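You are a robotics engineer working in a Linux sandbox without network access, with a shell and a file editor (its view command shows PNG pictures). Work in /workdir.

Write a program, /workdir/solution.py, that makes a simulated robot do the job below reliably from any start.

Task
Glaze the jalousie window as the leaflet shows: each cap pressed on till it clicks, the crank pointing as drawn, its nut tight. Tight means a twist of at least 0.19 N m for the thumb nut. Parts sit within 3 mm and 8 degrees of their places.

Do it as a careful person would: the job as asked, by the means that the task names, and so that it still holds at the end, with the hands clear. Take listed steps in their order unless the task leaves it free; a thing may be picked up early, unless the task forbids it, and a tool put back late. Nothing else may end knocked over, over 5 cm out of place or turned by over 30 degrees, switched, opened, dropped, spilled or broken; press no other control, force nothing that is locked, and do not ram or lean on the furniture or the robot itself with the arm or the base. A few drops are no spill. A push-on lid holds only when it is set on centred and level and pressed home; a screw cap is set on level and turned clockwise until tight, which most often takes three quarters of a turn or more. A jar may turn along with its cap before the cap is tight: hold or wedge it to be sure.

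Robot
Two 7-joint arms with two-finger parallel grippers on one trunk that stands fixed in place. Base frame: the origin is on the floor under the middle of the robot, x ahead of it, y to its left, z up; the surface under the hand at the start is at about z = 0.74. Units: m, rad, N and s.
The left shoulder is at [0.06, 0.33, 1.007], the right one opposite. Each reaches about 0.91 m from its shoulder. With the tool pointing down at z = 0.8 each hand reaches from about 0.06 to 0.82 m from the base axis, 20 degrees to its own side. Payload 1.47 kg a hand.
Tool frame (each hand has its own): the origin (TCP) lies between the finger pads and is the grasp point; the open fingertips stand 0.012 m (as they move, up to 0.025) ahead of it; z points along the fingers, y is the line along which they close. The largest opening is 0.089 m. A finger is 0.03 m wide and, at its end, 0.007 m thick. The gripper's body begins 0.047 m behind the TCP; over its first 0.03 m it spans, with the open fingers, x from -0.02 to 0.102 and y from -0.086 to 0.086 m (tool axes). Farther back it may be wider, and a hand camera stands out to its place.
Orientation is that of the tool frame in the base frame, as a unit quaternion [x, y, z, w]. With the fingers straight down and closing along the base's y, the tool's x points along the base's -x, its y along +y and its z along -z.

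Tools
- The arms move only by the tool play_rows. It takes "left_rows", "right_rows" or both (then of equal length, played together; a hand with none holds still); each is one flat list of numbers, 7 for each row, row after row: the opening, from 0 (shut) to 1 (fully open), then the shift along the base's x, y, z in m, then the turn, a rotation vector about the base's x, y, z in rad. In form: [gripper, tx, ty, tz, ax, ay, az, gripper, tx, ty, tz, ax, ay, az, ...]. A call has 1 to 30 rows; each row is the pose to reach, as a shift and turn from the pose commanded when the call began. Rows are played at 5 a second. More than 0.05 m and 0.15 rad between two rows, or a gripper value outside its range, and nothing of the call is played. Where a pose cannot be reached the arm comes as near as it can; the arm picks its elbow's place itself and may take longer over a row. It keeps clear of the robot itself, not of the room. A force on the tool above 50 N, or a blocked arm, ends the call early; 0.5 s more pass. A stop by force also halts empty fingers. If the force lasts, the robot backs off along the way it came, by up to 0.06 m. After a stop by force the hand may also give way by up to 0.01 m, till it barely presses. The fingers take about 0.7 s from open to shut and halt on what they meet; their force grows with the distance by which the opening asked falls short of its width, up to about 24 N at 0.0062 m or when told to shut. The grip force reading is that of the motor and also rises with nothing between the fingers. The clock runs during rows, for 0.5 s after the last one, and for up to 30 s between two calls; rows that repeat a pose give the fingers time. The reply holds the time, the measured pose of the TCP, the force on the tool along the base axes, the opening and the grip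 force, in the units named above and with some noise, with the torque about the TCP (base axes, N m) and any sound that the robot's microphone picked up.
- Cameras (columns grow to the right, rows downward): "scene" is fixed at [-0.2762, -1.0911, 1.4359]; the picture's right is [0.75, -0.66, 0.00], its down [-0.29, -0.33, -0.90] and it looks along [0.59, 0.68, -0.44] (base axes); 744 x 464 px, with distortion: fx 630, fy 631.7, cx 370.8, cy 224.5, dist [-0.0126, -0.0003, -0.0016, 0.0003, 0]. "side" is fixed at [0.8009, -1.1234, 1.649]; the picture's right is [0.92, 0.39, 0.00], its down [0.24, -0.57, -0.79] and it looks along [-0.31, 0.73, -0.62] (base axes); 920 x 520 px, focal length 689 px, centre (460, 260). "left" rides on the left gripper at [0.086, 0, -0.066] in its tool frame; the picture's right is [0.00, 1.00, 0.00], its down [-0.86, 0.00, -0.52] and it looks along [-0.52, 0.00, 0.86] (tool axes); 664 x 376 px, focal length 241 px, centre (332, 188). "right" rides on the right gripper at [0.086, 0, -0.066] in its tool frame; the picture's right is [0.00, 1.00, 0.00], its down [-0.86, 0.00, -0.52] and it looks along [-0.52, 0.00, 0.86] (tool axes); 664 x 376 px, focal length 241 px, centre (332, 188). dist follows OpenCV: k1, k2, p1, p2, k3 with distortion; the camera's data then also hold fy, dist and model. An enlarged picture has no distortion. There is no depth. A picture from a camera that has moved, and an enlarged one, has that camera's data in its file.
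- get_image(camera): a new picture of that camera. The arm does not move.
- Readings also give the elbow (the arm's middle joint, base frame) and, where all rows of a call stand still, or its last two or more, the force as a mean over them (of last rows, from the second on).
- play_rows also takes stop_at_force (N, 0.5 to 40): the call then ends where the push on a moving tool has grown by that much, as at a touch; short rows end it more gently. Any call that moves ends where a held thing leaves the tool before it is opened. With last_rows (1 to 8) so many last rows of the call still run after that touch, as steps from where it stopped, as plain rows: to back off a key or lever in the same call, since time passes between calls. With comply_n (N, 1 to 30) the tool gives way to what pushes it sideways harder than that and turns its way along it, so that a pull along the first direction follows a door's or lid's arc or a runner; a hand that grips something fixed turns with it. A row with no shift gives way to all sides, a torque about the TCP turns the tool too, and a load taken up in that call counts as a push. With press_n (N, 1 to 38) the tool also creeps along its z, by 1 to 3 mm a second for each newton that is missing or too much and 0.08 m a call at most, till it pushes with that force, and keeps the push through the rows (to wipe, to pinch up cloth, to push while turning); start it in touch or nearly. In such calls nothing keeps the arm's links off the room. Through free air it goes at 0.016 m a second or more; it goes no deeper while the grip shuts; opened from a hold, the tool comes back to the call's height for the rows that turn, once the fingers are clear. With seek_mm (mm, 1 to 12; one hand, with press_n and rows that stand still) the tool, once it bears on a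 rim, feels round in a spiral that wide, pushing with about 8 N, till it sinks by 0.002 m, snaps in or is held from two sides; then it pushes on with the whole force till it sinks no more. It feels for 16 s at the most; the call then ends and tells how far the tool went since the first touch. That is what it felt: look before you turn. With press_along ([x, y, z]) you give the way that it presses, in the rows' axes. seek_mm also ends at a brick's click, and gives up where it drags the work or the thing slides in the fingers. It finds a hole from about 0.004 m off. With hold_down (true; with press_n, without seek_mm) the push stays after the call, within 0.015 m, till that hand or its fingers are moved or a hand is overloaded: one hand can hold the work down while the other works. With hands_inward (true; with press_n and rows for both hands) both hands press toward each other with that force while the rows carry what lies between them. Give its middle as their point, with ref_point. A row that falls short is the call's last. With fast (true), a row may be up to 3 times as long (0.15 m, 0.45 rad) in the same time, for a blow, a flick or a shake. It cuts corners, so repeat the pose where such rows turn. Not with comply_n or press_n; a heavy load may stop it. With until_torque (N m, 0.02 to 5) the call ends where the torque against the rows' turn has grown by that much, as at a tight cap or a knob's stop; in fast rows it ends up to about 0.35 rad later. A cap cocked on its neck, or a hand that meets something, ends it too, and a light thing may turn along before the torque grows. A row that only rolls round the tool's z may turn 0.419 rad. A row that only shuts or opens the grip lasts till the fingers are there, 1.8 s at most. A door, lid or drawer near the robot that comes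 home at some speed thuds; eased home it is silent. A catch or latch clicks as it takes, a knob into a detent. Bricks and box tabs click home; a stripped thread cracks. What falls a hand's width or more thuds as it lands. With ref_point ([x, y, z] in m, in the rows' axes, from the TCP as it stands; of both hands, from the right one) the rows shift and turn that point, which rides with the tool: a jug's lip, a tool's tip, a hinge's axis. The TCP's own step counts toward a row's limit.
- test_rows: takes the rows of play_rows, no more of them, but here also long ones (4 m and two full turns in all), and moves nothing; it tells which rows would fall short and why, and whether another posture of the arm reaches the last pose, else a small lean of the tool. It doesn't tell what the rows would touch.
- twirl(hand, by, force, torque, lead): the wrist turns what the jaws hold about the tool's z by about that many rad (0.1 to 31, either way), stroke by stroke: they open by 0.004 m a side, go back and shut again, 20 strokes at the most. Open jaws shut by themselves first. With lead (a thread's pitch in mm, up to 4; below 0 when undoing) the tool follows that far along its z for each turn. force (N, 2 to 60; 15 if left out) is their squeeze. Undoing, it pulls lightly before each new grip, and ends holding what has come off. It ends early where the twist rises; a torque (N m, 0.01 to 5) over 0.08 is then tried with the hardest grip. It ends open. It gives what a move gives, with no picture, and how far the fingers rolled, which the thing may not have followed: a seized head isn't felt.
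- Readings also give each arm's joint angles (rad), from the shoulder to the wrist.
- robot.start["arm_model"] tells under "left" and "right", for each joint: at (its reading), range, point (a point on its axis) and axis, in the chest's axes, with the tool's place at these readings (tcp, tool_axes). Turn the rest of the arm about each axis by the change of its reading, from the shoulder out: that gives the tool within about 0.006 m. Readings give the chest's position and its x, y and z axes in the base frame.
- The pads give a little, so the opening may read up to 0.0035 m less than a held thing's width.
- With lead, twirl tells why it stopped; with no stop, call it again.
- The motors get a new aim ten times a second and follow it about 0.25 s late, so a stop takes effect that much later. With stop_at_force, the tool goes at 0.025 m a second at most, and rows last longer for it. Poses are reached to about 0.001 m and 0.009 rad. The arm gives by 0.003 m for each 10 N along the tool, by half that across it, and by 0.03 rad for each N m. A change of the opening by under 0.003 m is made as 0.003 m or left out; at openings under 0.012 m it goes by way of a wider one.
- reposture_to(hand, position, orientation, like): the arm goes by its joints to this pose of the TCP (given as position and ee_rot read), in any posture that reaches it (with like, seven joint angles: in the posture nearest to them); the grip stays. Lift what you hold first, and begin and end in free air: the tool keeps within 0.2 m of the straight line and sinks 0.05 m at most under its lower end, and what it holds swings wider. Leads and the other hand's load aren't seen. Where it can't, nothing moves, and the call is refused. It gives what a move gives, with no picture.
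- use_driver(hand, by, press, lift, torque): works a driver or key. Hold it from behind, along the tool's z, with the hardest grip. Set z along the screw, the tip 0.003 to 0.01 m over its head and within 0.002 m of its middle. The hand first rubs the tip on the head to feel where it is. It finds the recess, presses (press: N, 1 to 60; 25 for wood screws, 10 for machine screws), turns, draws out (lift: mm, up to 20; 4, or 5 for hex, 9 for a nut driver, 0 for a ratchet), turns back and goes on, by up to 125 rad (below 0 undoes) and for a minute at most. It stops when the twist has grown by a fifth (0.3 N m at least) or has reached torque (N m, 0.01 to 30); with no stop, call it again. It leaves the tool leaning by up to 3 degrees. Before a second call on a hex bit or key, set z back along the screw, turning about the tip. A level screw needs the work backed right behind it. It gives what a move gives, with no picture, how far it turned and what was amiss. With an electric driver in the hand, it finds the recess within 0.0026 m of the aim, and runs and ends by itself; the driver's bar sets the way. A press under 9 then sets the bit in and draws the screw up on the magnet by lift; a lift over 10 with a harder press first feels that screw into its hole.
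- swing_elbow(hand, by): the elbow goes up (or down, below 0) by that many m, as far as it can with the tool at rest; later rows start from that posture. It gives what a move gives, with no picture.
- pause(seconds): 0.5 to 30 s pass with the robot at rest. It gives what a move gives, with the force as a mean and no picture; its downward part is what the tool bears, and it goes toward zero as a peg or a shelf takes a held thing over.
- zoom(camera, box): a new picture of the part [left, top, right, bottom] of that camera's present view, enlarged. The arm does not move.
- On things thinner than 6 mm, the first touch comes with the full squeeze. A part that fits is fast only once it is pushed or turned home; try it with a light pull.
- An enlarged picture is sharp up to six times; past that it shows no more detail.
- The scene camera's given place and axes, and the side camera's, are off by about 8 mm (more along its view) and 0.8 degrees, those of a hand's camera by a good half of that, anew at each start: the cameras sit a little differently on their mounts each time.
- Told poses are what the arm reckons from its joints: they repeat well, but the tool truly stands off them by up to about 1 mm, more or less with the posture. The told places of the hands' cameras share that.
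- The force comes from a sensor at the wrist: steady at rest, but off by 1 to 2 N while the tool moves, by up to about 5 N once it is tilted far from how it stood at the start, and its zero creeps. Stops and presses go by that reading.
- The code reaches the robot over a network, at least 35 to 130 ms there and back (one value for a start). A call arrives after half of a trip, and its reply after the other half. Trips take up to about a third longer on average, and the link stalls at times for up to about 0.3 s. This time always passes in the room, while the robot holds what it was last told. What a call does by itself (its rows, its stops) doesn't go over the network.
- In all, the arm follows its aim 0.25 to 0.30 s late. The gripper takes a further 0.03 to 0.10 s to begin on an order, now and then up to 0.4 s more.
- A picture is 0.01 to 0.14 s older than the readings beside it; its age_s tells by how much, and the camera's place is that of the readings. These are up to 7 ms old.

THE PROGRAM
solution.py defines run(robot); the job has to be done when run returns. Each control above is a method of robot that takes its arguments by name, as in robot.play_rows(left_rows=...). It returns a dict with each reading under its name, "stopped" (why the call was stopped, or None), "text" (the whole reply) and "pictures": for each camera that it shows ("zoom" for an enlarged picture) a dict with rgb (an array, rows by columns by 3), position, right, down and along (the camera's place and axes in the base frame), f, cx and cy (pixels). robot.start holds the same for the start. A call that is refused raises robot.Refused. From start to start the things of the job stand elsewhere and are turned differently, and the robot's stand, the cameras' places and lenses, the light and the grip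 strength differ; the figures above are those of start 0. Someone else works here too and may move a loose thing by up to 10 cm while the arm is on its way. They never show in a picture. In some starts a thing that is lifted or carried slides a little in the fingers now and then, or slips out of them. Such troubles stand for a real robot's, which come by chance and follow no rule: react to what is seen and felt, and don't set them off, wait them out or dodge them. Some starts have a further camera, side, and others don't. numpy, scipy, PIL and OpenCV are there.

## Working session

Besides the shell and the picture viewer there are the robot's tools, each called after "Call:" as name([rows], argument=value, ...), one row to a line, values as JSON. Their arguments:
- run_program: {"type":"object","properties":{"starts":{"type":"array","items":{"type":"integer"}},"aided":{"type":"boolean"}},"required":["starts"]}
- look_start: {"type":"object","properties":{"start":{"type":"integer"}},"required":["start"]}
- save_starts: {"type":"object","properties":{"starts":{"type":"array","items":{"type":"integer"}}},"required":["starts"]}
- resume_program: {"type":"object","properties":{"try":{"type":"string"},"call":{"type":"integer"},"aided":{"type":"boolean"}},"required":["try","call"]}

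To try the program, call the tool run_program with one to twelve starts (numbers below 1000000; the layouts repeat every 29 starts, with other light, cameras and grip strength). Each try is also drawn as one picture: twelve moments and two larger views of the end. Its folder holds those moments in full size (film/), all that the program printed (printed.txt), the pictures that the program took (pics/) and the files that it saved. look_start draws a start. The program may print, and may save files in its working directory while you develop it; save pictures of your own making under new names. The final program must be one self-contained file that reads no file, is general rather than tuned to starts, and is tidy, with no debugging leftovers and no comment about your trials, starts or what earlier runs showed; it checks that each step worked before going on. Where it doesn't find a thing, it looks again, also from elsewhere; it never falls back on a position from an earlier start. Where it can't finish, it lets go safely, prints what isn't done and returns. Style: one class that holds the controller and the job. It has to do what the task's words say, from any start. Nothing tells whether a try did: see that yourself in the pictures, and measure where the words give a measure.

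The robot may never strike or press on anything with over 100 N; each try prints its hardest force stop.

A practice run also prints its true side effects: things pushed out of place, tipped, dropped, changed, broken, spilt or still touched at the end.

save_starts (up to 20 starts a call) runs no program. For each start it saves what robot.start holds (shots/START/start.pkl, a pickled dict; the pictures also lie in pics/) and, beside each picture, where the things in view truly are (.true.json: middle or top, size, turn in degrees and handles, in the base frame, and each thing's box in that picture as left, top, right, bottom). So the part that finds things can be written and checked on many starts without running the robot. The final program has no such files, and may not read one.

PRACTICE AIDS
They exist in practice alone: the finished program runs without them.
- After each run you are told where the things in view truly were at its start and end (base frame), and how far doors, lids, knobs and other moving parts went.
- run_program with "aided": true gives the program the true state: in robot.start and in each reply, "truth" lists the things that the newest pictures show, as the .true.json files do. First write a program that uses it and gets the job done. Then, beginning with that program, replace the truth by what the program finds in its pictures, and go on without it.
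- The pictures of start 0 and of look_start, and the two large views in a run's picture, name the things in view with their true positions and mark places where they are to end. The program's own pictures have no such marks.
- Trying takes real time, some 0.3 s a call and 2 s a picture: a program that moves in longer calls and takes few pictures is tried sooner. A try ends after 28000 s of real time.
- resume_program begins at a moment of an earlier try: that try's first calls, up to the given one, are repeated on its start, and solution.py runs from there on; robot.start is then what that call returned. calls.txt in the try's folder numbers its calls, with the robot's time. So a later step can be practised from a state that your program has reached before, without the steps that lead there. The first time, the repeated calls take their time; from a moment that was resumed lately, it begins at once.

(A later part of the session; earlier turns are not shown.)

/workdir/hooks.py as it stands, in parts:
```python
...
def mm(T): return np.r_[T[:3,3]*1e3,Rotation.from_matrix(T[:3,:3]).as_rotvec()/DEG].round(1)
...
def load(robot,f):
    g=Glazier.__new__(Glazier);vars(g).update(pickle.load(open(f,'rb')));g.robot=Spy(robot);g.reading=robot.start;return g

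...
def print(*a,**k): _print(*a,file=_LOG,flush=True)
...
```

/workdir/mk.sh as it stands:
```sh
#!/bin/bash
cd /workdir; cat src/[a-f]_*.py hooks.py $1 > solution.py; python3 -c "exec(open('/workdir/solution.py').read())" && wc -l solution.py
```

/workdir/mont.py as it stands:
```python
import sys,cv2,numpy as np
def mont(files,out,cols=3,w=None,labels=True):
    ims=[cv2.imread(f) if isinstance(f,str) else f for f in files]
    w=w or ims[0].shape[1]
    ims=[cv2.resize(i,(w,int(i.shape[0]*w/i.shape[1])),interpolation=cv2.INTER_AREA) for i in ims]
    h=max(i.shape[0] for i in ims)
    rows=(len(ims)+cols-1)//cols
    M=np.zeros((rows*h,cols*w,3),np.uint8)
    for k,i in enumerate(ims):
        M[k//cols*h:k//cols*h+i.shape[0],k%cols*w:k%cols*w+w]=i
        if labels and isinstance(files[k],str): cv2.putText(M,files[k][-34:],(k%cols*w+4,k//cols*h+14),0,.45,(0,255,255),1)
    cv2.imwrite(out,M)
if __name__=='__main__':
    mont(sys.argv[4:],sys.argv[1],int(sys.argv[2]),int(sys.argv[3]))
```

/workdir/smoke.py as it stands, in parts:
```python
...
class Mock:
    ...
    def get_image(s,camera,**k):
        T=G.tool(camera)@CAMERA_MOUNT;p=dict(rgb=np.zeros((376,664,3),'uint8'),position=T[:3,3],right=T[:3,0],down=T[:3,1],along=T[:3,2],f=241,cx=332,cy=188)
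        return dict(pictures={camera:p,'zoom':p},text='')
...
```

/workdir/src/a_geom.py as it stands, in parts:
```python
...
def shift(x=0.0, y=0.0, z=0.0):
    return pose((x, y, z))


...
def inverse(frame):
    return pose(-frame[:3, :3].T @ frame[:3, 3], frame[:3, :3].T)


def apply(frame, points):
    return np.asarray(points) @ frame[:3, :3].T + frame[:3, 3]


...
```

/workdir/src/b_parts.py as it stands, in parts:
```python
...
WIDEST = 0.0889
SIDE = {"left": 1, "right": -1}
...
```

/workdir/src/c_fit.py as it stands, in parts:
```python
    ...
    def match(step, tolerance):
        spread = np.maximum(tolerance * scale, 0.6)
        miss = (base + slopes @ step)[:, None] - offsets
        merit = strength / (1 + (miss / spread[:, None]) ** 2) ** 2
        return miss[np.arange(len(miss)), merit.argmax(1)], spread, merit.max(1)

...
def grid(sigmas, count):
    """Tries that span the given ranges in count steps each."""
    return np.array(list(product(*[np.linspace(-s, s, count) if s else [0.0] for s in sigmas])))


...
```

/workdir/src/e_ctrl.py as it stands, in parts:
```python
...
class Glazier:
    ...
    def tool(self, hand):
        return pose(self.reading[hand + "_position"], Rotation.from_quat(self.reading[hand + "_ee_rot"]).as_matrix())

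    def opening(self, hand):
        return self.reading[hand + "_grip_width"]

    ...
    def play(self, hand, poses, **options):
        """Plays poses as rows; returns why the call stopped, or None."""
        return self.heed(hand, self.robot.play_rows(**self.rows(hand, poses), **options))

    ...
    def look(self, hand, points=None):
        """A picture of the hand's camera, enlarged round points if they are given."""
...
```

View /workdir/v/a.png

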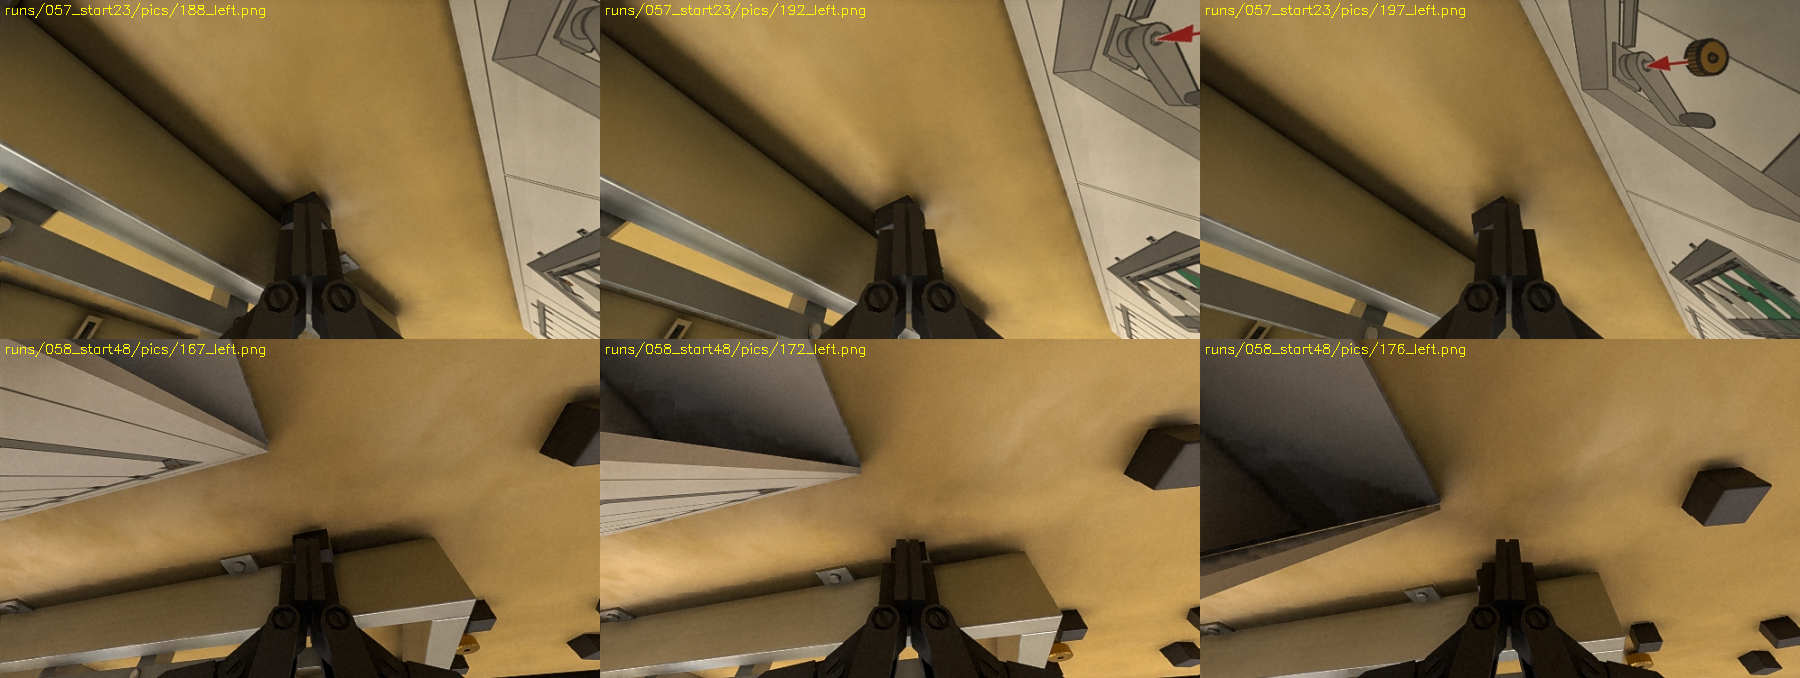

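```bash
cd /workdir; cat > p_after.py <<'E'
@guarded
def run(robot):
    st=robot.start
    name={23:'056_start23',48:'056_start48'}[23 if st['t']>235 else 48]
    g=load(robot,'/workdir/runs/'+name+'/clearing_the_frame.pkl');g.load={}
    print(st['text'][:1200])
    T=g.tool('left');print(mm(inverse(g.frame)@T)[:3])
    g.look('left');g.robot.get_image(camera='scene')
    g.look('left',apply(T,(0,0,.02))+grid([.03,.03,.01],2))
E
./mk.sh p_after.py; sed -n 1,75p src/b_parts.py
```

```text
1934 solution.py


# ---------------------------------------------------------------- the hand

FINGERS_DOWN = np.diag([-1.0, 1.0, -1.0])
CAMERA_MOUNT = pose((0.0864, 0.0, -0.0662), Rotation.from_matrix(
    [[0, -0.8562, -0.5167], [1, 0, 0], [0, -0.5167, 0.8562]]).as_matrix())
CAMERA_SLANT = 31.1 * DEG
WIDEST = 0.0889
SIDE = {"left": 1, "right": -1}
OTHER = {"left": "right", "right": "left"}
UPPER_ARM, FOREARM, FOREARM_KINK, WRIST_LENGTH, ARM_STRETCH = 0.2976, 0.3507, 12.6 * DEG, 0.247, 0.640
PLAIN_POSTURE = [0.0, -0.4, 0.0, 2.25, 0.0, 0.95, 0.0]


def tip_of(opening):
    """How far the fingertips stand ahead of the TCP."""
    return 0.0115 + np.sqrt(0.055 ** 2 - (opening / 2 - 0.009) ** 2) - 0.042


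def finger_solids(opening, grow=0.0):
    """Boxes round the fingers and their links, in the tool frame."""
    tip, face, solids = tip_of(opening), opening / 2, []
    swing = np.arcsin((face - 0.009) / 0.055)
    for s in (-1, 1):
        for half, inner, outer, back, front in ((0.016, 0.0, 0.007, 0.041, 0.0), (0.008, 0.007, 0.014, 0.041, 0.008),
                                                (0.018, 0.003, 0.019, 0.054, 0.038)):
            solids.append(block((-half - grow, half + grow), (s * (face + inner - grow), s * (face + outer + grow)),
                                (tip - back - grow, tip - front + grow)))
        solids.append(loft(rectangle((-0.018 - grow, 0.018 + grow), (s * 0.012, s * 0.06), -0.076),
                           rectangle((-0.018 - grow, 0.018 + grow), (s * (face + 0.003 - grow), s * (face + 0.02 + grow)),
                                     tip - 0.046)))
        knuckle = [(0.035, -0.1), (0.035 + 0.058 * np.sin(swing + 0.47), -0.09 + 0.058 * np.cos(swing + 0.47)),
                   (0.035 + 0.063 * np.sin(swing + 0.08), -0.09 + 0.063 * np.cos(swing + 0.08)), (face + 0.014, tip - 0.04)]
        solids.append(loft(*[[(x, s * (y + grow), z + grow) for y, z in knuckle] for x in (-0.009 - grow, 0.009 + grow)]))
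    return solids


HAND_BODY = [loft(rectangle((-0.023, 0.023), (-0.053, 0.053), -0.046), rectangle((-0.039, 0.039), (-0.053, 0.053), -0.145)),
             block((-0.058, -0.025), (-0.025, 0.025), (-0.125, -0.079)), block((0.068, 0.112), (-0.016, 0.016), (-0.105, -0.056)),
             block((0.03, 0.09), (-0.008, 0.008), (-0.13, -0.085)), block((-0.04, 0.04), (-0.054, 0.054), (-0.18, -0.145)),
             loft(rectangle((-0.04, 0.04), (-0.04, 0.04), -0.18), rectangle((-0.1, 0.1), (-0.1, 0.1), -0.23)),
             block((-0.1, 0.1), (-0.1, 0.1), (-0.29, -0.23))]


def finger_model(opening):
    """The pads, plates and ribs of both fingers, on which the camera's mount is calibrated."""
    tip, solids = tip_of(opening), []
    for s, (half, back, front, radius, inner, outer) in product((-1, 1), (
            (0.0147, 0.0387, 0.0008, 0.0029, 0.00014, 0.00205), (0.01616, 0.03976, 0.0002, 0.003, 0.00205, 0.00704),
            (0.00803, 0.05, 0.0073, 0.0072, 0.00704, 0.01406))):
        corners = rectangle((radius - half, half - radius), (tip - back + radius, tip - front - radius), 0)
        ring = np.vstack([circle(x, z, 0, radius, 8, np.pi + k * np.pi / 2)[:3] for k, (x, z, _) in enumerate(corners)])
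        solids.append(loft(*[ring[:, (0, 2, 1)] + (0, s * (opening / 2 + y), 0) for y in (inner, outer)]))
    return model(solids, 0.0015)


def link_solids(opening):
    """What hides the fingers' roots from the camera."""
    tip, wide = tip_of(opening), (-0.0185, 0.0185)
    return [block((-0.03, 0.03), (-0.1, 0.1), (-0.1, tip - 0.05)),
            *(loft(rectangle(wide, (s * 0.012, s * 0.028), -0.076),
                   rectangle(wide, (s * (opening / 2 + 0.003), s * (opening / 2 + 0.019)), tip - 0.048)) for s in (-1, 1))]


def upright(heading, pitch=0.0):
    """Tool axes with the camera's side toward heading and the fingers pitched toward that side."""
    return turn(z=heading - np.pi) @ turn(y=pitch) @ FINGERS_DOWN


def lean_and_spin(axes):
    """Splits tool axes into a lean from the vertical (rotation vector) and a spin about the vertical."""
    swing = np.array([axes[1, 2], -axes[0, 2], 0.0])
    lean = unit(swing) * np.arctan2(np.linalg.norm(swing), -axes[2, 2])
    return lean, yaw_of(turn(*-lean) @ axes @ FINGERS_DOWN)
```

Call:
resume_program(try="056_start23", call=158)

```text
start 23: the program ran to its end; ended at 247 s after 3 calls; force stops 1, the hardest at 50 N; side effects: none; picture: runs/059_start23/film.png
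truly, at the start (base frame, m): green slat middle [0.459, 0.571, 0.798], turned -81.0 degrees; green slat middle [0.471, 0.492, 0.798], turned -81.0 degrees; frosted slat middle [0.453, 0.61, 0.798], turned -81.0 degrees; frosted slat middle [0.465, 0.531, 0.798], turned -81.0 degrees; window crank middle [0.505, 0.12, 0.757], turned -28.0 degrees; clip cap middle [0.638, 0.026, 0.748], turned -171.0 degrees; clip cap middle [0.553, -0.17, 0.748], turned 16.0 degrees; clip cap middle [0.53, 0.046, 0.748], turned -67.0 degrees; clip cap middle [0.408, -0.239, 0.748], turned 58.0 degrees; clip cap middle [0.619, 0.177, 0.748], turned 85.0 degrees; clip cap middle [0.429, 0.016, 0.748], turned -48.0 degrees; clip cap middle [0.615, -0.182, 0.748], turned 116.0 degrees; clip cap middle [0.578, -0.274, 0.748], turned -6.0 degrees; thumb nut middle [0.322, -0.058, 0.747], turned -70.0 degrees; slat holder middle [0.462, 0.551, 0.76], turned -81.0 degrees; leaflet middle [0.807, 0.08, 0.873], turned -91.0 degrees
truly, at the end (base frame, m): green slat middle [0.459, 0.571, 0.798], turned -81.0 degrees; green slat middle [0.471, 0.492, 0.798], turned -81.0 degrees; frosted slat middle [0.453, 0.61, 0.798], turned -81.0 degrees; frosted slat middle [0.465, 0.531, 0.798], turned -81.0 degrees; window crank middle [0.419, -0.085, 0.757], turned 1.0 degrees; clip cap middle [0.51, -0.065, 0.748], turned 90.0 degrees; clip cap middle [0.553, -0.17, 0.748], turned 16.0 degrees; clip cap middle [0.492, -0.125, 0.748], turned -120.0 degrees; clip cap middle [0.408, -0.239, 0.748], turned 58.0 degrees; clip cap middle [0.634, 0.172, 0.749], turned 83.0 degrees; clip cap middle [0.432, -0.146, 0.748], turned -90.0 degrees; clip cap middle [0.615, -0.182, 0.748], turned 116.0 degrees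; clip cap middle [0.578, -0.274, 0.748], turned -6.0 degrees; thumb nut middle [0.322, -0.058, 0.747], turned -70.0 degrees; leaflet middle [0.807, 0.08, 0.873], turned -91.0 degrees; slat holder middle [0.462, 0.551, 0.76], turned -81.0 degrees
real 7
```

Call:
resume_program(try="056_start48", call=140)

```text
start 48: the program ran to its end; ended at 223 s after 3 calls; force stops 1, the hardest at 50 N; side effects: jl cap0 is still touched; picture: runs/060_start48/film.png
truly, at the start (base frame, m): green slat middle [0.508, 0.828, 0.798], turned -102.0 degrees; green slat middle [0.491, 0.75, 0.798], turned -102.0 degrees; frosted slat middle [0.516, 0.867, 0.798], turned -102.0 degrees; frosted slat middle [0.499, 0.789, 0.798], turned -102.0 degrees; window crank middle [0.544, 0.012, 0.757], turned 142.0 degrees; clip cap middle [0.563, 0.304, 0.748], turned -1.0 degrees; clip cap middle [0.641, -0.044, 0.748], turned 8.0 degrees; clip cap middle [0.447, -0.035, 0.748], turned -122.0 degrees; clip cap middle [0.604, 0.168, 0.748], turned -99.0 degrees; clip cap middle [0.427, 0.455, 0.748], turned 100.0 degrees; clip cap middle [0.418, 0.066, 0.748], turned -73.0 degrees; clip cap middle [0.335, 0.053, 0.748], turned -111.0 degrees; clip cap middle [0.566, 0.418, 0.748], turned 108.0 degrees; thumb nut middle [0.622, 0.25, 0.747], turned 63.0 degrees; leaflet middle [0.733, 0.517, 0.873], turned -91.0 degrees
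truly, at the end (base frame, m): green slat middle [0.508, 0.828, 0.798], turned -102.0 degrees; green slat middle [0.491, 0.75, 0.798], turned -102.0 degrees; frosted slat middle [0.516, 0.867, 0.798], turned -102.0 degrees; frosted slat middle [0.499, 0.789, 0.798], turned -102.0 degrees; window crank middle [0.544, 0.012, 0.757], turned 142.0 degrees; clip cap middle [0.565, 0.301, 0.748], turned -1.0 degrees; clip cap middle [0.641, -0.044, 0.748], turned 8.0 degrees; clip cap middle [0.447, -0.035, 0.748], turned -122.0 degrees; clip cap middle [0.604, 0.168, 0.748], turned -99.0 degrees; clip cap middle [0.321, 0.186, 0.748], turned 90.0 degrees; clip cap middle [0.418, 0.066, 0.748], turned -73.0 degrees; clip cap middle [0.335, 0.053, 0.748], turned -111.0 degrees; clip cap middle [0.441, 0.186, 0.748], turned 90.0 degrees; thumb nut middle [0.379, 0.185, 0.747], turned 151.0 degrees; leaflet middle [0.733, 0.517, 0.873], turned -91.0 degrees
real 7
```

```bash
cd /workdir; for r in 059_start23 060_start48; do cat runs/$r/log.txt | cut -c1-400; done; sed -n 76,168p src/b_parts.py; rm -f v/a.png; python3 mont.py v/a.png 2 700 $(ls runs/059_start23/pics/*{left,zoom}.png | sort | tail -2) $(ls runs/060_start48/pics/*{left,zoom}.png | sort | tail -2)
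```

```text
t: 246.4
left_position: [0.6536, 0.173, 0.7804]
left_ee_rot: [0.889, 0.454, -0.046, 0.025]
left_force: [0.0, 0.9, 0.7]
left_ft_torque: [-0.08, 0.0, 0.01]
left_grip_width: 0.0
left_grasp_force: 18.9
left_joint angles: [-2.285, -0.981, 2.239, 1.477, 0.901, 1.171, 0.691]
left_elbow: [0.263, 0.1589, 1.1429]
right_position: [0.3595, -0.5203, 1.0697]
right_ee_rot: [0.985, -0.002, 0.174, 0.0]
right_force: [-0.3, -0.2, 0.3]
right_ft_torque: [0.03, -0.02, 0.02]
right_grip_width: 0.0888
right_grasp_force: 0.0
right_joint angles: [-0.017, -0.773, -0.494, 2.417, -0.213, 1.114, -0.372]
right_elbow: [-0.112, -0.3522, 1.249]
left joints allow a turn about the tool's z of: [4.014, -2.443]
chest position: [-0.0, 0.0002, 1.0069]
chest axes: [[1.0, 0.0, 0.0], [0.0, 1.0, 0.0], [0.0, 0.0, 1.0]]
stops so far: 1, the hardest at 50 N
stopped in row 17 (left hand): the force on the tool passed its limit at 50 N (the readings are from after the stop); the commanded pose is now the measured one
[188.1 -21.7  40.9]
t: 223.0
left_position: [0.5826, 0.2974, 0.7805]
left_ee_rot: [0.989, -0.14, -0.054, -0.008]
left_force: [0.0, -1.0, 0.4]
left_ft_torque: [0.11, 0.01, -0.02]
left_grip_width: 0.0
left_grasp_force: 22.8
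left_joint angles: [-0.171, 0.522, 0.264, 1.904, -0.206, 0.846, -0.072]
left_elbow: [0.25, 0.3488, 1.2359]
right_position: [0.3598, -0.5203, 1.0692]
right_ee_rot: [0.985, 0.0, 0.174, 0.0]
right_force: [-0.6, 0.0, 0.0]
right_ft_torque: [0.0, -0.09, 0.02]
right_grip_width: 0.0888
right_grasp_force: 0.1
right_joint angles: [0.548, -1.108, -0.766, 2.374, -0.689, 1.347, 0.042]
right_elbow: [-0.1299, -0.4891, 1.1721]
left joints allow a turn about the tool's z of: [3.491, -3.84]
chest position: [0.0, 0.0001, 1.0071]
chest axes: [[1.0, 0.0, 0.0], [0.0, 1.0, 0.0], [0.0, 0.0, 1.0]]
stops so far: 1, the hardest at 50 N
stopped in row 12 (left hand): the force on the tool passed its limit at 50 N (the readings are from after the stop); the commanded pose is now the measured one
[ 167.6 -148.1   40.4]


# ---------------------------------------------------------------- the parts

TABLE, TRAVEL_HEIGHT = 0.74, 0.185
WANTED = {"cap": 8, "crank": 1, "nut": 1}
VIEWPOINTS = ((0, -0.05), (0.04, -0.4), (0.17, -0.14), (-0.12, -0.2), (0, 0.12), (0, 0.03), (0.06, -0.15),
              (0.19, -0.3), (0, 0.3), (-0.13, 0.09), (0.15, 0.12))
FRAME_HALF = (0.132, 0.220)
SLOTS = 0.1653 - 0.0891 * np.arange(4)
CLIP_X, CLIP_TOP = 0.106, 0.1216
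SPINDLE = np.array([-0.1051, -0.1801])
COLLAR_TOP, HEXAGON_TOP, SPINDLE_TOP = 0.0551, 0.063, 0.0808


def clip_solids(side, y):
    """One U channel with its chamfered mouth."""
    lip, back, walls = CLIP_TOP - 0.004, (side * 0.111, side * 0.1141), (side * 0.098, side * 0.111)
    across = (y - 0.0065, y + 0.0065)
    solids = [block(back, across, (0.006, lip)),
              loft(rectangle(back, across, lip), rectangle((side * 0.1126, side * 0.1138), across, CLIP_TOP))]
    for s in (-1, 1):
        wall, rim = (y + s * 0.0035, y + s * 0.0065), (y + s * 0.005, y + s * 0.0063)
        solids += [block(walls, wall, (0.006, lip)), loft(rectangle(walls, wall, lip), rectangle(walls, rim, CLIP_TOP))]
    return solids


def bar_solids():
    solids = [block((-0.116, 0.116), (-0.220, -0.2003), (0, 0.0443)), block((-0.116, 0.116), (0.2055, 0.220), (0, 0.0443))]
    for s in (-1, 1):
        solids += [block((s * 0.116, s * 0.132), (-0.220, 0.220), (0, 0.0443)),
                   block((s * 0.1138, s * 0.1166), (-0.167, 0.180), (0.049, 0.058))]
    return solids


def spindle_solids():
    x, y = SPINDLE
    return [rod(x, y, (0.048, COLLAR_TOP), 0.012, 24), rod(x, y, (COLLAR_TOP, HEXAGON_TOP), 0.0052, 6),
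            rod(x, y, (HEXAGON_TOP, SPINDLE_TOP - 0.0015), 0.003),
            loft(circle(x, y, SPINDLE_TOP - 0.0015, 0.003), circle(x, y, SPINDLE_TOP, 0.002))]


def crank_model():
    arm = np.vstack([circle(0, 0, 0, 0.012, 24, 86 * DEG)[:13], circle(0.062, 0, 0, 0.008, 16, -86 * DEG)[:9]])
    knob = [rod(0.062, 0, (0.012, 0.0178), 0.0055), rod(0.062, 0, (0.018, 0.0325), 0.0074)]
    return model([loft(arm, arm + 0.012 * UP), *knob], 0.0018, [(circle(0, 0, 0.012, 0.0056, 6, np.pi / 6), UP)])


FRAME = model(bar_solids() + spindle_solids() + [s for side in (-1, 1) for y in SLOTS for s in clip_solids(side, y)],
              0.008, most=40)
FRAME_BULK = [*bar_solids(), *spindle_solids()[:3],
              block(SPINDLE[0] + np.array([-0.017, 0.017]), SPINDLE[1] + np.array([-0.017, 0.017]), (0, 0.048)),
              *(block((s * 0.098, s * 0.1141), (y - 0.0065, y + 0.0065), (0, CLIP_TOP)) for s in (-1, 1) for y in SLOTS),
              *(block((s * 0.132, s * 0.153), (y - 0.013, y + 0.013), (0, 0.006)) for s in (-1, 1) for y in (-0.087, 0.14))]
LEAFLET = [block((0.01 * k, 0.195), (-0.225, 0.225), (0, 0.019 * (k + 1))) for k in range(14)]
HOLDER = block((-0.095, 0.095), (-0.085, 0.085), (0, 0.04))
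HOLDER_SLOTS = np.array([-0.06, -0.02, 0.02, 0.06])
SLAT_REST, SLAT_HEIGHT, CAP_HEIGHT = 0.008, 0.1, 0.0168

# Each part has its origin in the middle of its underside (the crank's under its hole) and x along its length.
SHAPES = {"slat": model([block((-0.11, 0.11), (-0.003, 0.003), (0, SLAT_HEIGHT))], 0.001, most=30),
          "cap": model([loft(rectangle((-0.0115, 0.0115), (-0.01, 0.01), 0),
                             rectangle((-0.0111, 0.0111), (-0.00965, 0.00965), CAP_HEIGHT))], 0.0015),
          "crank": crank_model(),
          "nut": model([rod(0, 0, (0.005, 0.0132), 0.0124, 24), rod(0, 0, (0, 0.005), 0.0073, 24)], 0.0018,
                       [(circle(0, 0, 0.0138, 0.0034, 24), UP), (circle(0, 0, 0, 0.0036, 24), -UP)])}
UNDERSIDES = {"cap": model([], 0.0015, [(np.array(rectangle((-0.0087, 0.0087), (-0.0072, 0.0072), 0)), -UP)]),
              "nut": model([], 0.0015, [(circle(0, 0, 0, 0.007, 24), -UP)])}
SLAT_TOP = model([], 0.006, [(np.array(rectangle((-0.11, 0.11), (-0.003, 0.003), SLAT_HEIGHT)), UP)], most=36)
CLIPS = {side: model(clip_solids(side, 0), 0.001, most=16) for side in (-1, 1)}
STEM = model(spindle_solids(), 0.001)


def lie(kind, yaws, roll=0, slope=0, spin=0):
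    """One way for a part to rest on the table (angles in degrees), and the yaws at which to look for it."""
    axes = turn(y=slope * DEG) @ turn(x=roll * DEG) @ turn(z=spin * DEG)
    lowest = (corners_of(SHAPES[kind].solids) @ axes.T)[:, 2].min()
    return Record(place=pose((*-0.007 * axes[:2, 2], -lowest), axes), yaws=np.array(yaws) * DEG)


# The first lie of each part is upright; the others are those of a part that has fallen.
LIES = {"cap": [lie("cap", range(0, 180, 30)), lie("cap", range(0, 360, 30), 90), lie("cap", range(0, 360, 30), 90, spin=90),
                lie("cap", range(0, 180, 30), 180)],
        "crank": [lie("crank", [0]), lie("crank", [-18, -9, 0], -90, 3.7), lie("crank", [0, 9, 18], 90, 3.7),
                  lie("crank", [-9, 0], -150, -13.7), lie("crank", [0, 9], 150, -13.7), lie("crank", [-5, 5], 180, -16.5)],
        "nut": [lie("nut", [0]), lie("nut", range(0, 360, 20), 90), lie("nut", [0], 180)]}

# The leaflet: the slats' colours from the left, the far caps before the near ones, and where the crank points.
SLAT_COLOURS = ("green", "green", "frosted", "frosted")
CAP_SIDES = (1, -1)
CRANK_YAW, CRANK_PLAY = -30 * DEG, 9 * DEG
SLAT_SEAT, CAP_SEAT, CRANK_SEAT, NUT_SEAT = 0.014, 0.114, 0.0565, 0.0688
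NUT_TIGHT, NUT_AIM = 0.19, 0.26
```

View /workdir/v/a.png

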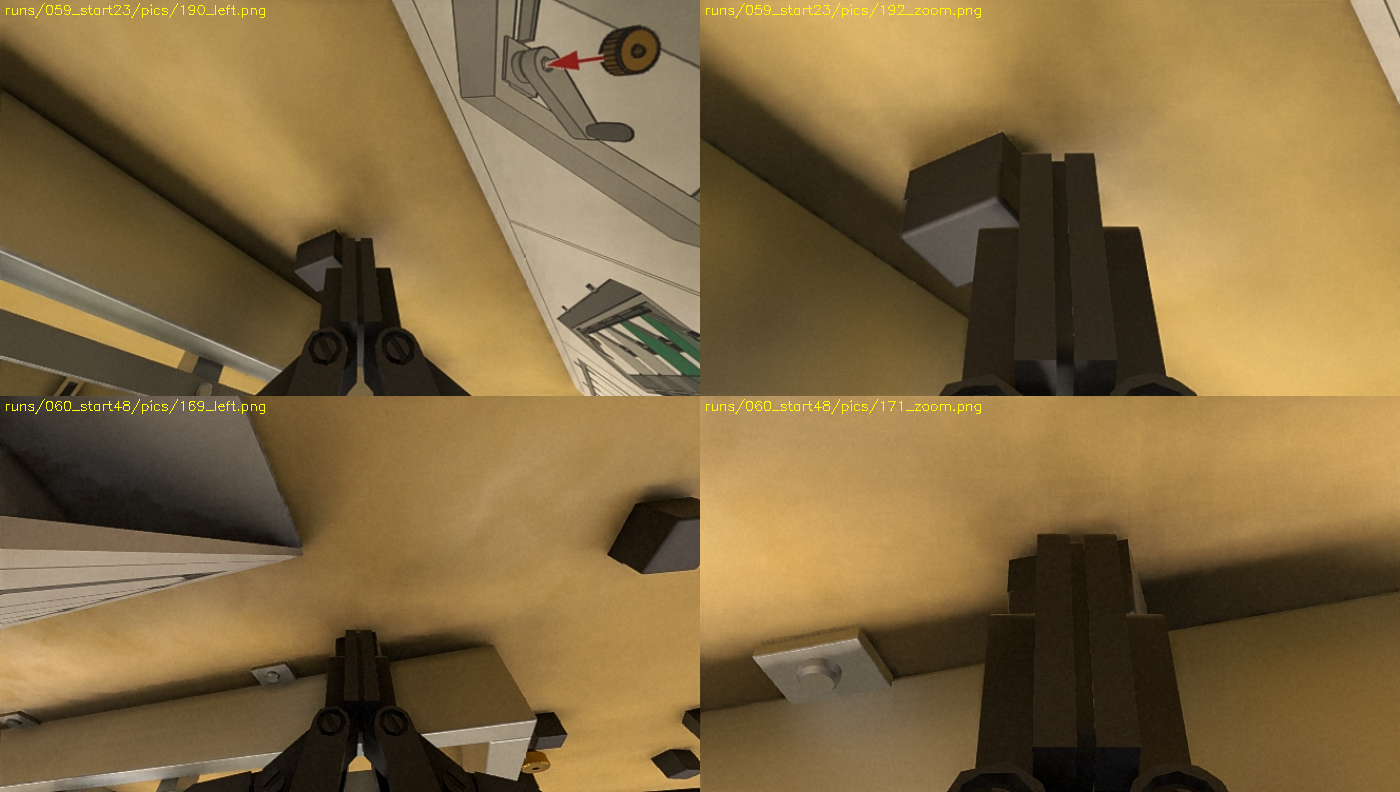

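```bash
cd /workdir; cat > t62.py <<'E'
import glob,re,numpy as np
rows=[]
for f in sorted(glob.glob('runs/0[3-5]*/log.txt')):
    L=open(f).read().split('\n')
    for i,l in enumerate(L):
        m=re.match(r' drag \[(\d+)\] (\w+) (\w+) \[(.*?)\] \[(.*?)\] *([\d.]*)',l)
        if not m: continue
        p=np.array(m[4].split(),float);w=np.array(m[5].split(),float)[:2]
        stop=False;res=None
        for k in L[i+1:i+14]:
            if '50 N' in k: stop=True
            if k.startswith((' drag',' take')) or re.match('[a-z]',k): break
            q=re.match(r' +part#\d+ (\w+) lie (\d) \[(.*?)\]',k)
            if q and q[1]==m[3]:
                d=np.array(q[3].split(),float)[:2]-p[:2]
                if np.linalg.norm(d)<90: res=(d@w/(w@w),int(q[2]));break
        print(f[5:-8],m[1],m[2],m[3],round(np.linalg.norm(w)),m[6],res and (round(res[0],2),res[1]),'STOP'*stop)
E
python3 t62.py | awk '{print}' | column -c 200 | tail -70
```

```text
bash: column: command not found
```

```bash
cd /workdir; python3 t62.py | sed 's/np.float64//; s/[()]//g' | paste - - - | tail -50
```

```text
030_start37 119 right crank 30 0 None 	030_start42 106 right cap 30 0 None 	034_start33 94 right nut 55 0.5 0.98, 0 
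034_start35 151 left cap 55 1.41 0.92, 0 	034_start37 115 right crank 55 0.0 0.97, 0 	034_start37 149 left nut 55 0.0 None 
034_start37 188 right nut 55 0.35 None 	034_start40 100 right cap 55 0.0 0.83, 0 	034_start40 131 right cap 30 2.0 0.93, 2 
034_start40 146 right cap 55 0.35 0.69, 0 	034_start40 158 right cap 55 2.14 0.13, 3 	036_start30 113 right cap 55 1.44 0.92, 0 
036_start32 158 left cap 55 1.2 0.93, 0 	036_start32 198 right cap 55 0.35 0.8, 0 	036_start33 94 right nut 55 0.71 0.95, 0 
036_start34 127 right cap 55 0.0 0.77, 0 	036_start40 102 right cap 55 0.0 0.84, 0 	036_start40 132 right cap 15 2.0 0.96, 0 
036_start40 164 right cap 55 0.35 None 	036_start40 463 right cap 55 0.35 0.8, 0 	040_start58 396 right cap 55 0.85 0.59, 1 
040_start58 409 right cap 30 0.71 1.2, 0 	040_start59 142 right cap 55 1.44 0.9, 0 	040_start60 388 right cap 30 0.71 1.02, 0 
040_start61 131 left cap 55 1.2 0.91, 0 	040_start61 171 right cap 55 0.35 0.8, 0 	040_start63 125 right cap 55 0.0 0.89, 0 
040_start66 142 left crank 55 0.0 0.98, 0 	040_start66 450 right cap 55 0.35 0.75, 1 	040_start66 463 right cap 15 0.0 0.96, 1 
040_start66 474 right cap 15 0.0 0.94, 1 	040_start69 101 right cap 55 0.0 0.86, 0 	040_start69 130 right cap 55 0.35 0.71, 0 
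040_start69 141 right cap 30 2.0 0.16, 0 	040_start69 154 right cap 55 2.35 0.94, 0 	040_start69 505 right cap 55 0.35 0.87, 0 
040_start71 126 right cap 55 0.0 0.56, 0 	040_start71 549 left nut 55 1.41 None 	041_start1 110 right cap 55 1.44 0.87, 0 
041_start1 4817 right nut 55 0.0 0.27, 0 	041_start10 1264 right nut 55 0.35 0.39, 2 	041_start4 94 right nut 55 1.06 0.95, 0 
041_start4 361 right crank 15 0.0 0.99, 2 	041_start7 126 right nut 55 0.7 0.97, 0 	041_start7 396 right crank 55 0.0 0.08, 1 
041_start7 408 right crank 55 0.0 0.44, 1 	041_start7 1155 right nut 55 0.0 0.42, 2 	041_start7 1378 right crank 55 0.0 0.35, 0 
042_start1 110 right cap 55 1.44 0.94, 0 	042_start4 93 right nut 55 1.06 0.95, 0 	042_start4 163 right crank 55 0.0 -0.01, 5 
043_start59 116 right cap 55 1.44 0.93, 0 	043_start60 421 right cap 55 0.5 -0.24, 3 	043_start60 475 right cap 30 1.65 None 
043_start61 128 left cap 55 1.2 1.47, 0 	043_start61 164 right cap 55 0.35 0.55, 0 	043_start62 95 right nut 55 1.06 0.97, 0 
043_start64 120 left cap 55 1.2 0.83, 0 	043_start69 103 right cap 55 0.0 0.88, 0 	043_start69 133 right cap 55 0.35 0.95, 0 
043_start69 146 right cap 30 2.0 0.16, 0 	043_start69 158 right cap 55 1.64 0.96, 0 	043_start69 471 right cap 55 0.35 0.59, 1 
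043_start71 129 right cap 55 0.0 0.61, 0 	044_start88 119 right cap 55 1.44 0.94, 0 	044_start90 129 left cap 55 1.2 0.89, 0 
044_start90 164 right cap 55 0.35 0.95, 0 	044_start91 95 right nut 55 1.06 0.97, 0 	044_start92 130 right cap 55 0.0 0.83, 0 
044_start93 120 left cap 55 2.14 0.67, 0 	044_start95 135 left crank 55 0.0 0.97, 0 	044_start97 100 right cap 30 0.35 0.79, 1 
044_start98 101 right cap 30 0.0 0.97, 0 	044_start98 133 right cap 55 0.35 0.87, 0 	044_start98 145 right cap 30 0.7 0.95, 0 
044_start98 441 right cap 15 0.0 1.06, 2 	044_start98 508 right cap 55 0.71 0.85, 0 	046_start58 11 right cap 30 0.95 0.28, 0 
046_start58 22 right cap 30 0.95 0.18, 0 	046_start58 33 right cap 30 1.31 0.99, 0 	047_start60 10 right cap 30 0.6 0.93, 0 
048_start100 126 right cap 55 0.0 0.75, 0 	048_start119 130 left cap 55 0.35 0.12, 0 	048_start119 164 right cap 55 0.35 None 
048_start120 118 right nut 55 0.66 1.01, 0 	048_start122 119 right cap 55 0.95 0.28, 0 	048_start122 134 right cap 55 0.35 0.2, 0 
048_start122 148 right cap 55 0.35 0.51, 0 	048_start127 103 right cap 55 0.0 0.87, 0 	048_start127 134 right cap 55 1.41 0.89, 0 
048_start127 166 right cap 55 0.35 1.59, 0 	048_start127 461 right cap 55 0.35 0.54, 1 	048_start129 130 right cap 55 0.0 0.86, 0 
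049_start117 110 right cap 55 0.7 0.38, 1 	049_start117 122 right cap 55 0.35 0.78, 1 	049_start121 126 right cap 55 0.0 0.79, 0 
049_start124 137 right crank 55 0.0 0.94, 0 	049_start148 131 left cap 55 0.35 0.07, 0 	049_start148 145 right cap 55 0.35 0.99, 0 
049_start148 178 left cap 55 0.1 0.06, 0 	049_start148 197 left cap 55 0.1 0.06, 0 	049_start149 97 right nut 55 0.66 0.95, 0 
049_start151 119 right cap 55 0.95 0.29, 0 	049_start151 135 right cap 55 0.6 0.51, 0 	049_start156 99 right cap 55 0.0 0.84, 0 
049_start156 154 right cap 30 2.0 0.09, 0 	049_start156 167 right cap 55 0.35 0.86, 0 	049_start156 180 right cap 30 0.7 0.94, 0 
049_start156 484 right cap 55 0.35 0.45, 0 	052_start117 107 right cap 55 0.7 0.24, 0 	052_start119 129 left cap 55 0.35 0.51, 0 
052_start119 163 right cap 55 0.35 0.89, 0 	052_start146 115 right cap 55 0.7 0.55, 0 	052_start149 94 right nut 55 0.66 0.97, 0 
052_start150 123 right cap 55 0.0 0.69, 0 	052_start153 135 left crank 55 0.0 0.98, 0 	052_start158 129 right cap 55 0.0 0.83, 0 
056_start15 113 right cap 55 0.35 0.85, 0 	056_start15 146 right cap 30 2.62 1.12, 0 	056_start15 161 right cap 30 2.0 0.99, 0 
056_start15 174 right cap 30 1.79 0.97, 0 	056_start16 109 right cap 55 0.1 0.06, 0 	056_start16 122 right cap 55 0.1 0.1, 0 
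056_start16 134 right cap 55 0.0 0.81, 0 	056_start23 115 right cap 30 0.0 0.94, 0 	056_start23 149 left cap 55 0.35 0.3, 0 STOP
056_start23 163 left cap 55 0.0 0.81, 0 	056_start44 111 right cap 55 0.6 0.91, 0 	056_start44 174 right cap 15 1.19 1.0, 0 
056_start44 188 right cap 15 1.44 0.97, 0 	056_start44 201 right cap 30 2.0 0.98, 0 	056_start45 107 right cap 55 0.1 0.01, 0 
056_start45 119 right cap 55 0.1 -0.06, 0 	056_start45 132 right cap 55 0.1 -0.03, 0 	056_start46 359 right cap 55 0.0 0.84, 0 
056_start47 400 right cap 55 0.35 0.59, 1 	056_start48 100 left cap 30 0.0 1.01, 0 	056_start48 132 left cap 55 0.66 0.08, 0 STOP
056_start48 145 left cap 55 0.5 0.82, 0 	056_start50 113 right cap 55 0.1 0.04, 0 	056_start52 119 right cap 30 0.0 0.99, 0 
056_start52 150 left cap 55 0.1 0.25, 2 	056_start73 111 right cap 55 0.35 0.94, 0 	056_start73 142 right cap 30 2.16 1.1, 0 
056_start73 155 right cap 15 1.31 0.13, 0 	056_start73 167 right cap 15 1.31 0.16, 0 	056_start73 178 right cap 15 1.87 None 
056_start73 221 right cap 15 1.81 0.46, 0 	056_start73 232 right cap 15 1.65 0.72, 0 	056_start73 243 right cap 55 1.29 0.93, 0 
```

```bash
cd /workdir; cat > p_drag.py <<'E'
@guarded
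def run(robot):
    st=robot.start
    name,way={23:('056_start23',(.0508,-.021,0)),48:('056_start48',(.0389,-.0389,0))}[23 if st['t']>235 else 48]
    g=load(robot,'/workdir/runs/'+name+'/clearing_the_frame.pkl');g.load={}
    g.grip={h:g.opening(h)/WIDEST for h in SIDE}
    if g.grip['left']<.05:g.grip['left']=0.
    start=g.tool('left');way=np.array(way)
    g.play('left', [shift(*part * way) @ start for part in np.clip(np.arange(-6, 16) / 14, 0, 1)],
                  press_n=4, press_along=[0, 0, -1],stop_at_force=12)
    print(g.reading['text'][-600:],g.reading['left_force'],mm(g.tool('left'))-mm(start))
E
./mk.sh p_drag.py; cat t61.py
```

```text
1936 solution.py
exec(open('t5.py').read().split("if __name__")[0])
g,F=world(15);g.leaflet=F@flat(.245,-.02,0,0)
def seq(x,y,yaw,kind='cap',verbose=True):
    p=Record(kind=kind,lie=0,place=flat(x,y,.74,yaw*DEG));g.loose=[p];n=0
    while n<9:
        t=time.time();pl=g.plan_any([p]);cost=np.inf if pl is None else pl.cost
        d=cost>5 and n<(3 if pl else 8) and g.plan_drag(p,cost)
        if not d: return n,pl
        T=p.place@d.grasp.tool
        if verbose: print('  drag',d.hand,d.way*1e3,'open',d.opening,T[:3,2],T[:3,0],'off',p.place[:3,:3]@d.grasp.off*1e3,'room',hand_room(g.relief(p),T,d.opening),hand_room(g.relief(p),shift(*d.way)@T,d.opening),round(g.stretch(d.hand,T),3),round(time.time()-t,1))
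        p.place=shift(*d.way)@p.place;n+=1
    return n,None
if __name__=='__main__':
  for dx,dy,dyaw in((0,0,0),(-.001,.001,2),(.001,-.001,-3),(-.001,-.002,0)):
    n,pl=seq(.762+dx,-.073+dy,-60+dyaw);print(n,desc(pl))
```

Call:
resume_program(try="056_start23", call=157)

```text
start 23: the program ran to its end; ended at 246 s after 1 calls; force stops 1, the hardest at 50 N; side effects: none; picture: runs/061_start23/film.png
truly, at the start (base frame, m): green slat middle [0.459, 0.571, 0.798], turned -81.0 degrees; green slat middle [0.471, 0.492, 0.798], turned -81.0 degrees; frosted slat middle [0.453, 0.61, 0.798], turned -81.0 degrees; frosted slat middle [0.465, 0.531, 0.798], turned -81.0 degrees; window crank middle [0.505, 0.12, 0.757], turned -28.0 degrees; clip cap middle [0.638, 0.026, 0.748], turned -171.0 degrees; clip cap middle [0.553, -0.17, 0.748], turned 16.0 degrees; clip cap middle [0.53, 0.046, 0.748], turned -67.0 degrees; clip cap middle [0.408, -0.239, 0.748], turned 58.0 degrees; clip cap middle [0.619, 0.177, 0.748], turned 85.0 degrees; clip cap middle [0.429, 0.016, 0.748], turned -48.0 degrees; clip cap middle [0.615, -0.182, 0.748], turned 116.0 degrees; clip cap middle [0.578, -0.274, 0.748], turned -6.0 degrees; thumb nut middle [0.322, -0.058, 0.747], turned -70.0 degrees; slat holder middle [0.462, 0.551, 0.76], turned -81.0 degrees; leaflet middle [0.807, 0.08, 0.873], turned -91.0 degrees
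truly, at the end (base frame, m): green slat middle [0.459, 0.571, 0.798], turned -81.0 degrees; green slat middle [0.471, 0.492, 0.798], turned -81.0 degrees; frosted slat middle [0.453, 0.61, 0.798], turned -81.0 degrees; frosted slat middle [0.465, 0.531, 0.798], turned -81.0 degrees; window crank middle [0.419, -0.085, 0.757], turned 1.0 degrees; clip cap middle [0.51, -0.065, 0.748], turned 90.0 degrees; clip cap middle [0.553, -0.17, 0.748], turned 16.0 degrees; clip cap middle [0.492, -0.125, 0.748], turned -120.0 degrees; clip cap middle [0.408, -0.239, 0.748], turned 58.0 degrees; clip cap middle [0.634, 0.172, 0.749], turned 83.0 degrees; clip cap middle [0.432, -0.146, 0.748], turned -90.0 degrees; clip cap middle [0.615, -0.182, 0.748], turned 116.0 degrees; clip cap middle [0.578, -0.274, 0.748], turned -6.0 degrees; thumb nut middle [0.322, -0.058, 0.747], turned -70.0 degrees; leaflet middle [0.807, 0.08, 0.873], turned -91.0 degrees; slat holder middle [0.462, 0.551, 0.76], turned -81.0 degrees
real 4
```

Call:
resume_program(try="056_start48", call=139)

```text
start 48: the program ran to its end; ended at 225 s after 1 calls; force stops 0; side effects: none; picture: runs/062_start48/film.png
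truly, at the start (base frame, m): green slat middle [0.508, 0.828, 0.798], turned -102.0 degrees; green slat middle [0.491, 0.75, 0.798], turned -102.0 degrees; frosted slat middle [0.516, 0.867, 0.798], turned -102.0 degrees; frosted slat middle [0.499, 0.789, 0.798], turned -102.0 degrees; window crank middle [0.544, 0.012, 0.757], turned 142.0 degrees; clip cap middle [0.563, 0.304, 0.748], turned -1.0 degrees; clip cap middle [0.641, -0.044, 0.748], turned 8.0 degrees; clip cap middle [0.447, -0.035, 0.748], turned -122.0 degrees; clip cap middle [0.604, 0.168, 0.748], turned -99.0 degrees; clip cap middle [0.427, 0.455, 0.748], turned 100.0 degrees; clip cap middle [0.418, 0.066, 0.748], turned -73.0 degrees; clip cap middle [0.335, 0.053, 0.748], turned -111.0 degrees; clip cap middle [0.566, 0.418, 0.748], turned 108.0 degrees; thumb nut middle [0.622, 0.25, 0.747], turned 63.0 degrees; leaflet middle [0.733, 0.517, 0.873], turned -91.0 degrees
truly, at the end (base frame, m): green slat middle [0.508, 0.828, 0.798], turned -102.0 degrees; green slat middle [0.491, 0.75, 0.798], turned -102.0 degrees; frosted slat middle [0.516, 0.867, 0.798], turned -102.0 degrees; frosted slat middle [0.499, 0.789, 0.798], turned -102.0 degrees; window crank middle [0.544, 0.012, 0.757], turned 142.0 degrees; clip cap middle [0.558, 0.299, 0.748], turned 4.0 degrees; clip cap middle [0.641, -0.044, 0.748], turned 8.0 degrees; clip cap middle [0.447, -0.035, 0.748], turned -122.0 degrees; clip cap middle [0.604, 0.168, 0.748], turned -99.0 degrees; clip cap middle [0.321, 0.186, 0.748], turned 90.0 degrees; clip cap middle [0.418, 0.066, 0.748], turned -73.0 degrees; clip cap middle [0.335, 0.053, 0.748], turned -111.0 degrees; clip cap middle [0.441, 0.186, 0.748], turned 90.0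 degrees; thumb nut middle [0.379, 0.185, 0.747], turned 151.0 degrees; leaflet middle [0.733, 0.517, 0.873], turned -91.0 degrees
real 6
```

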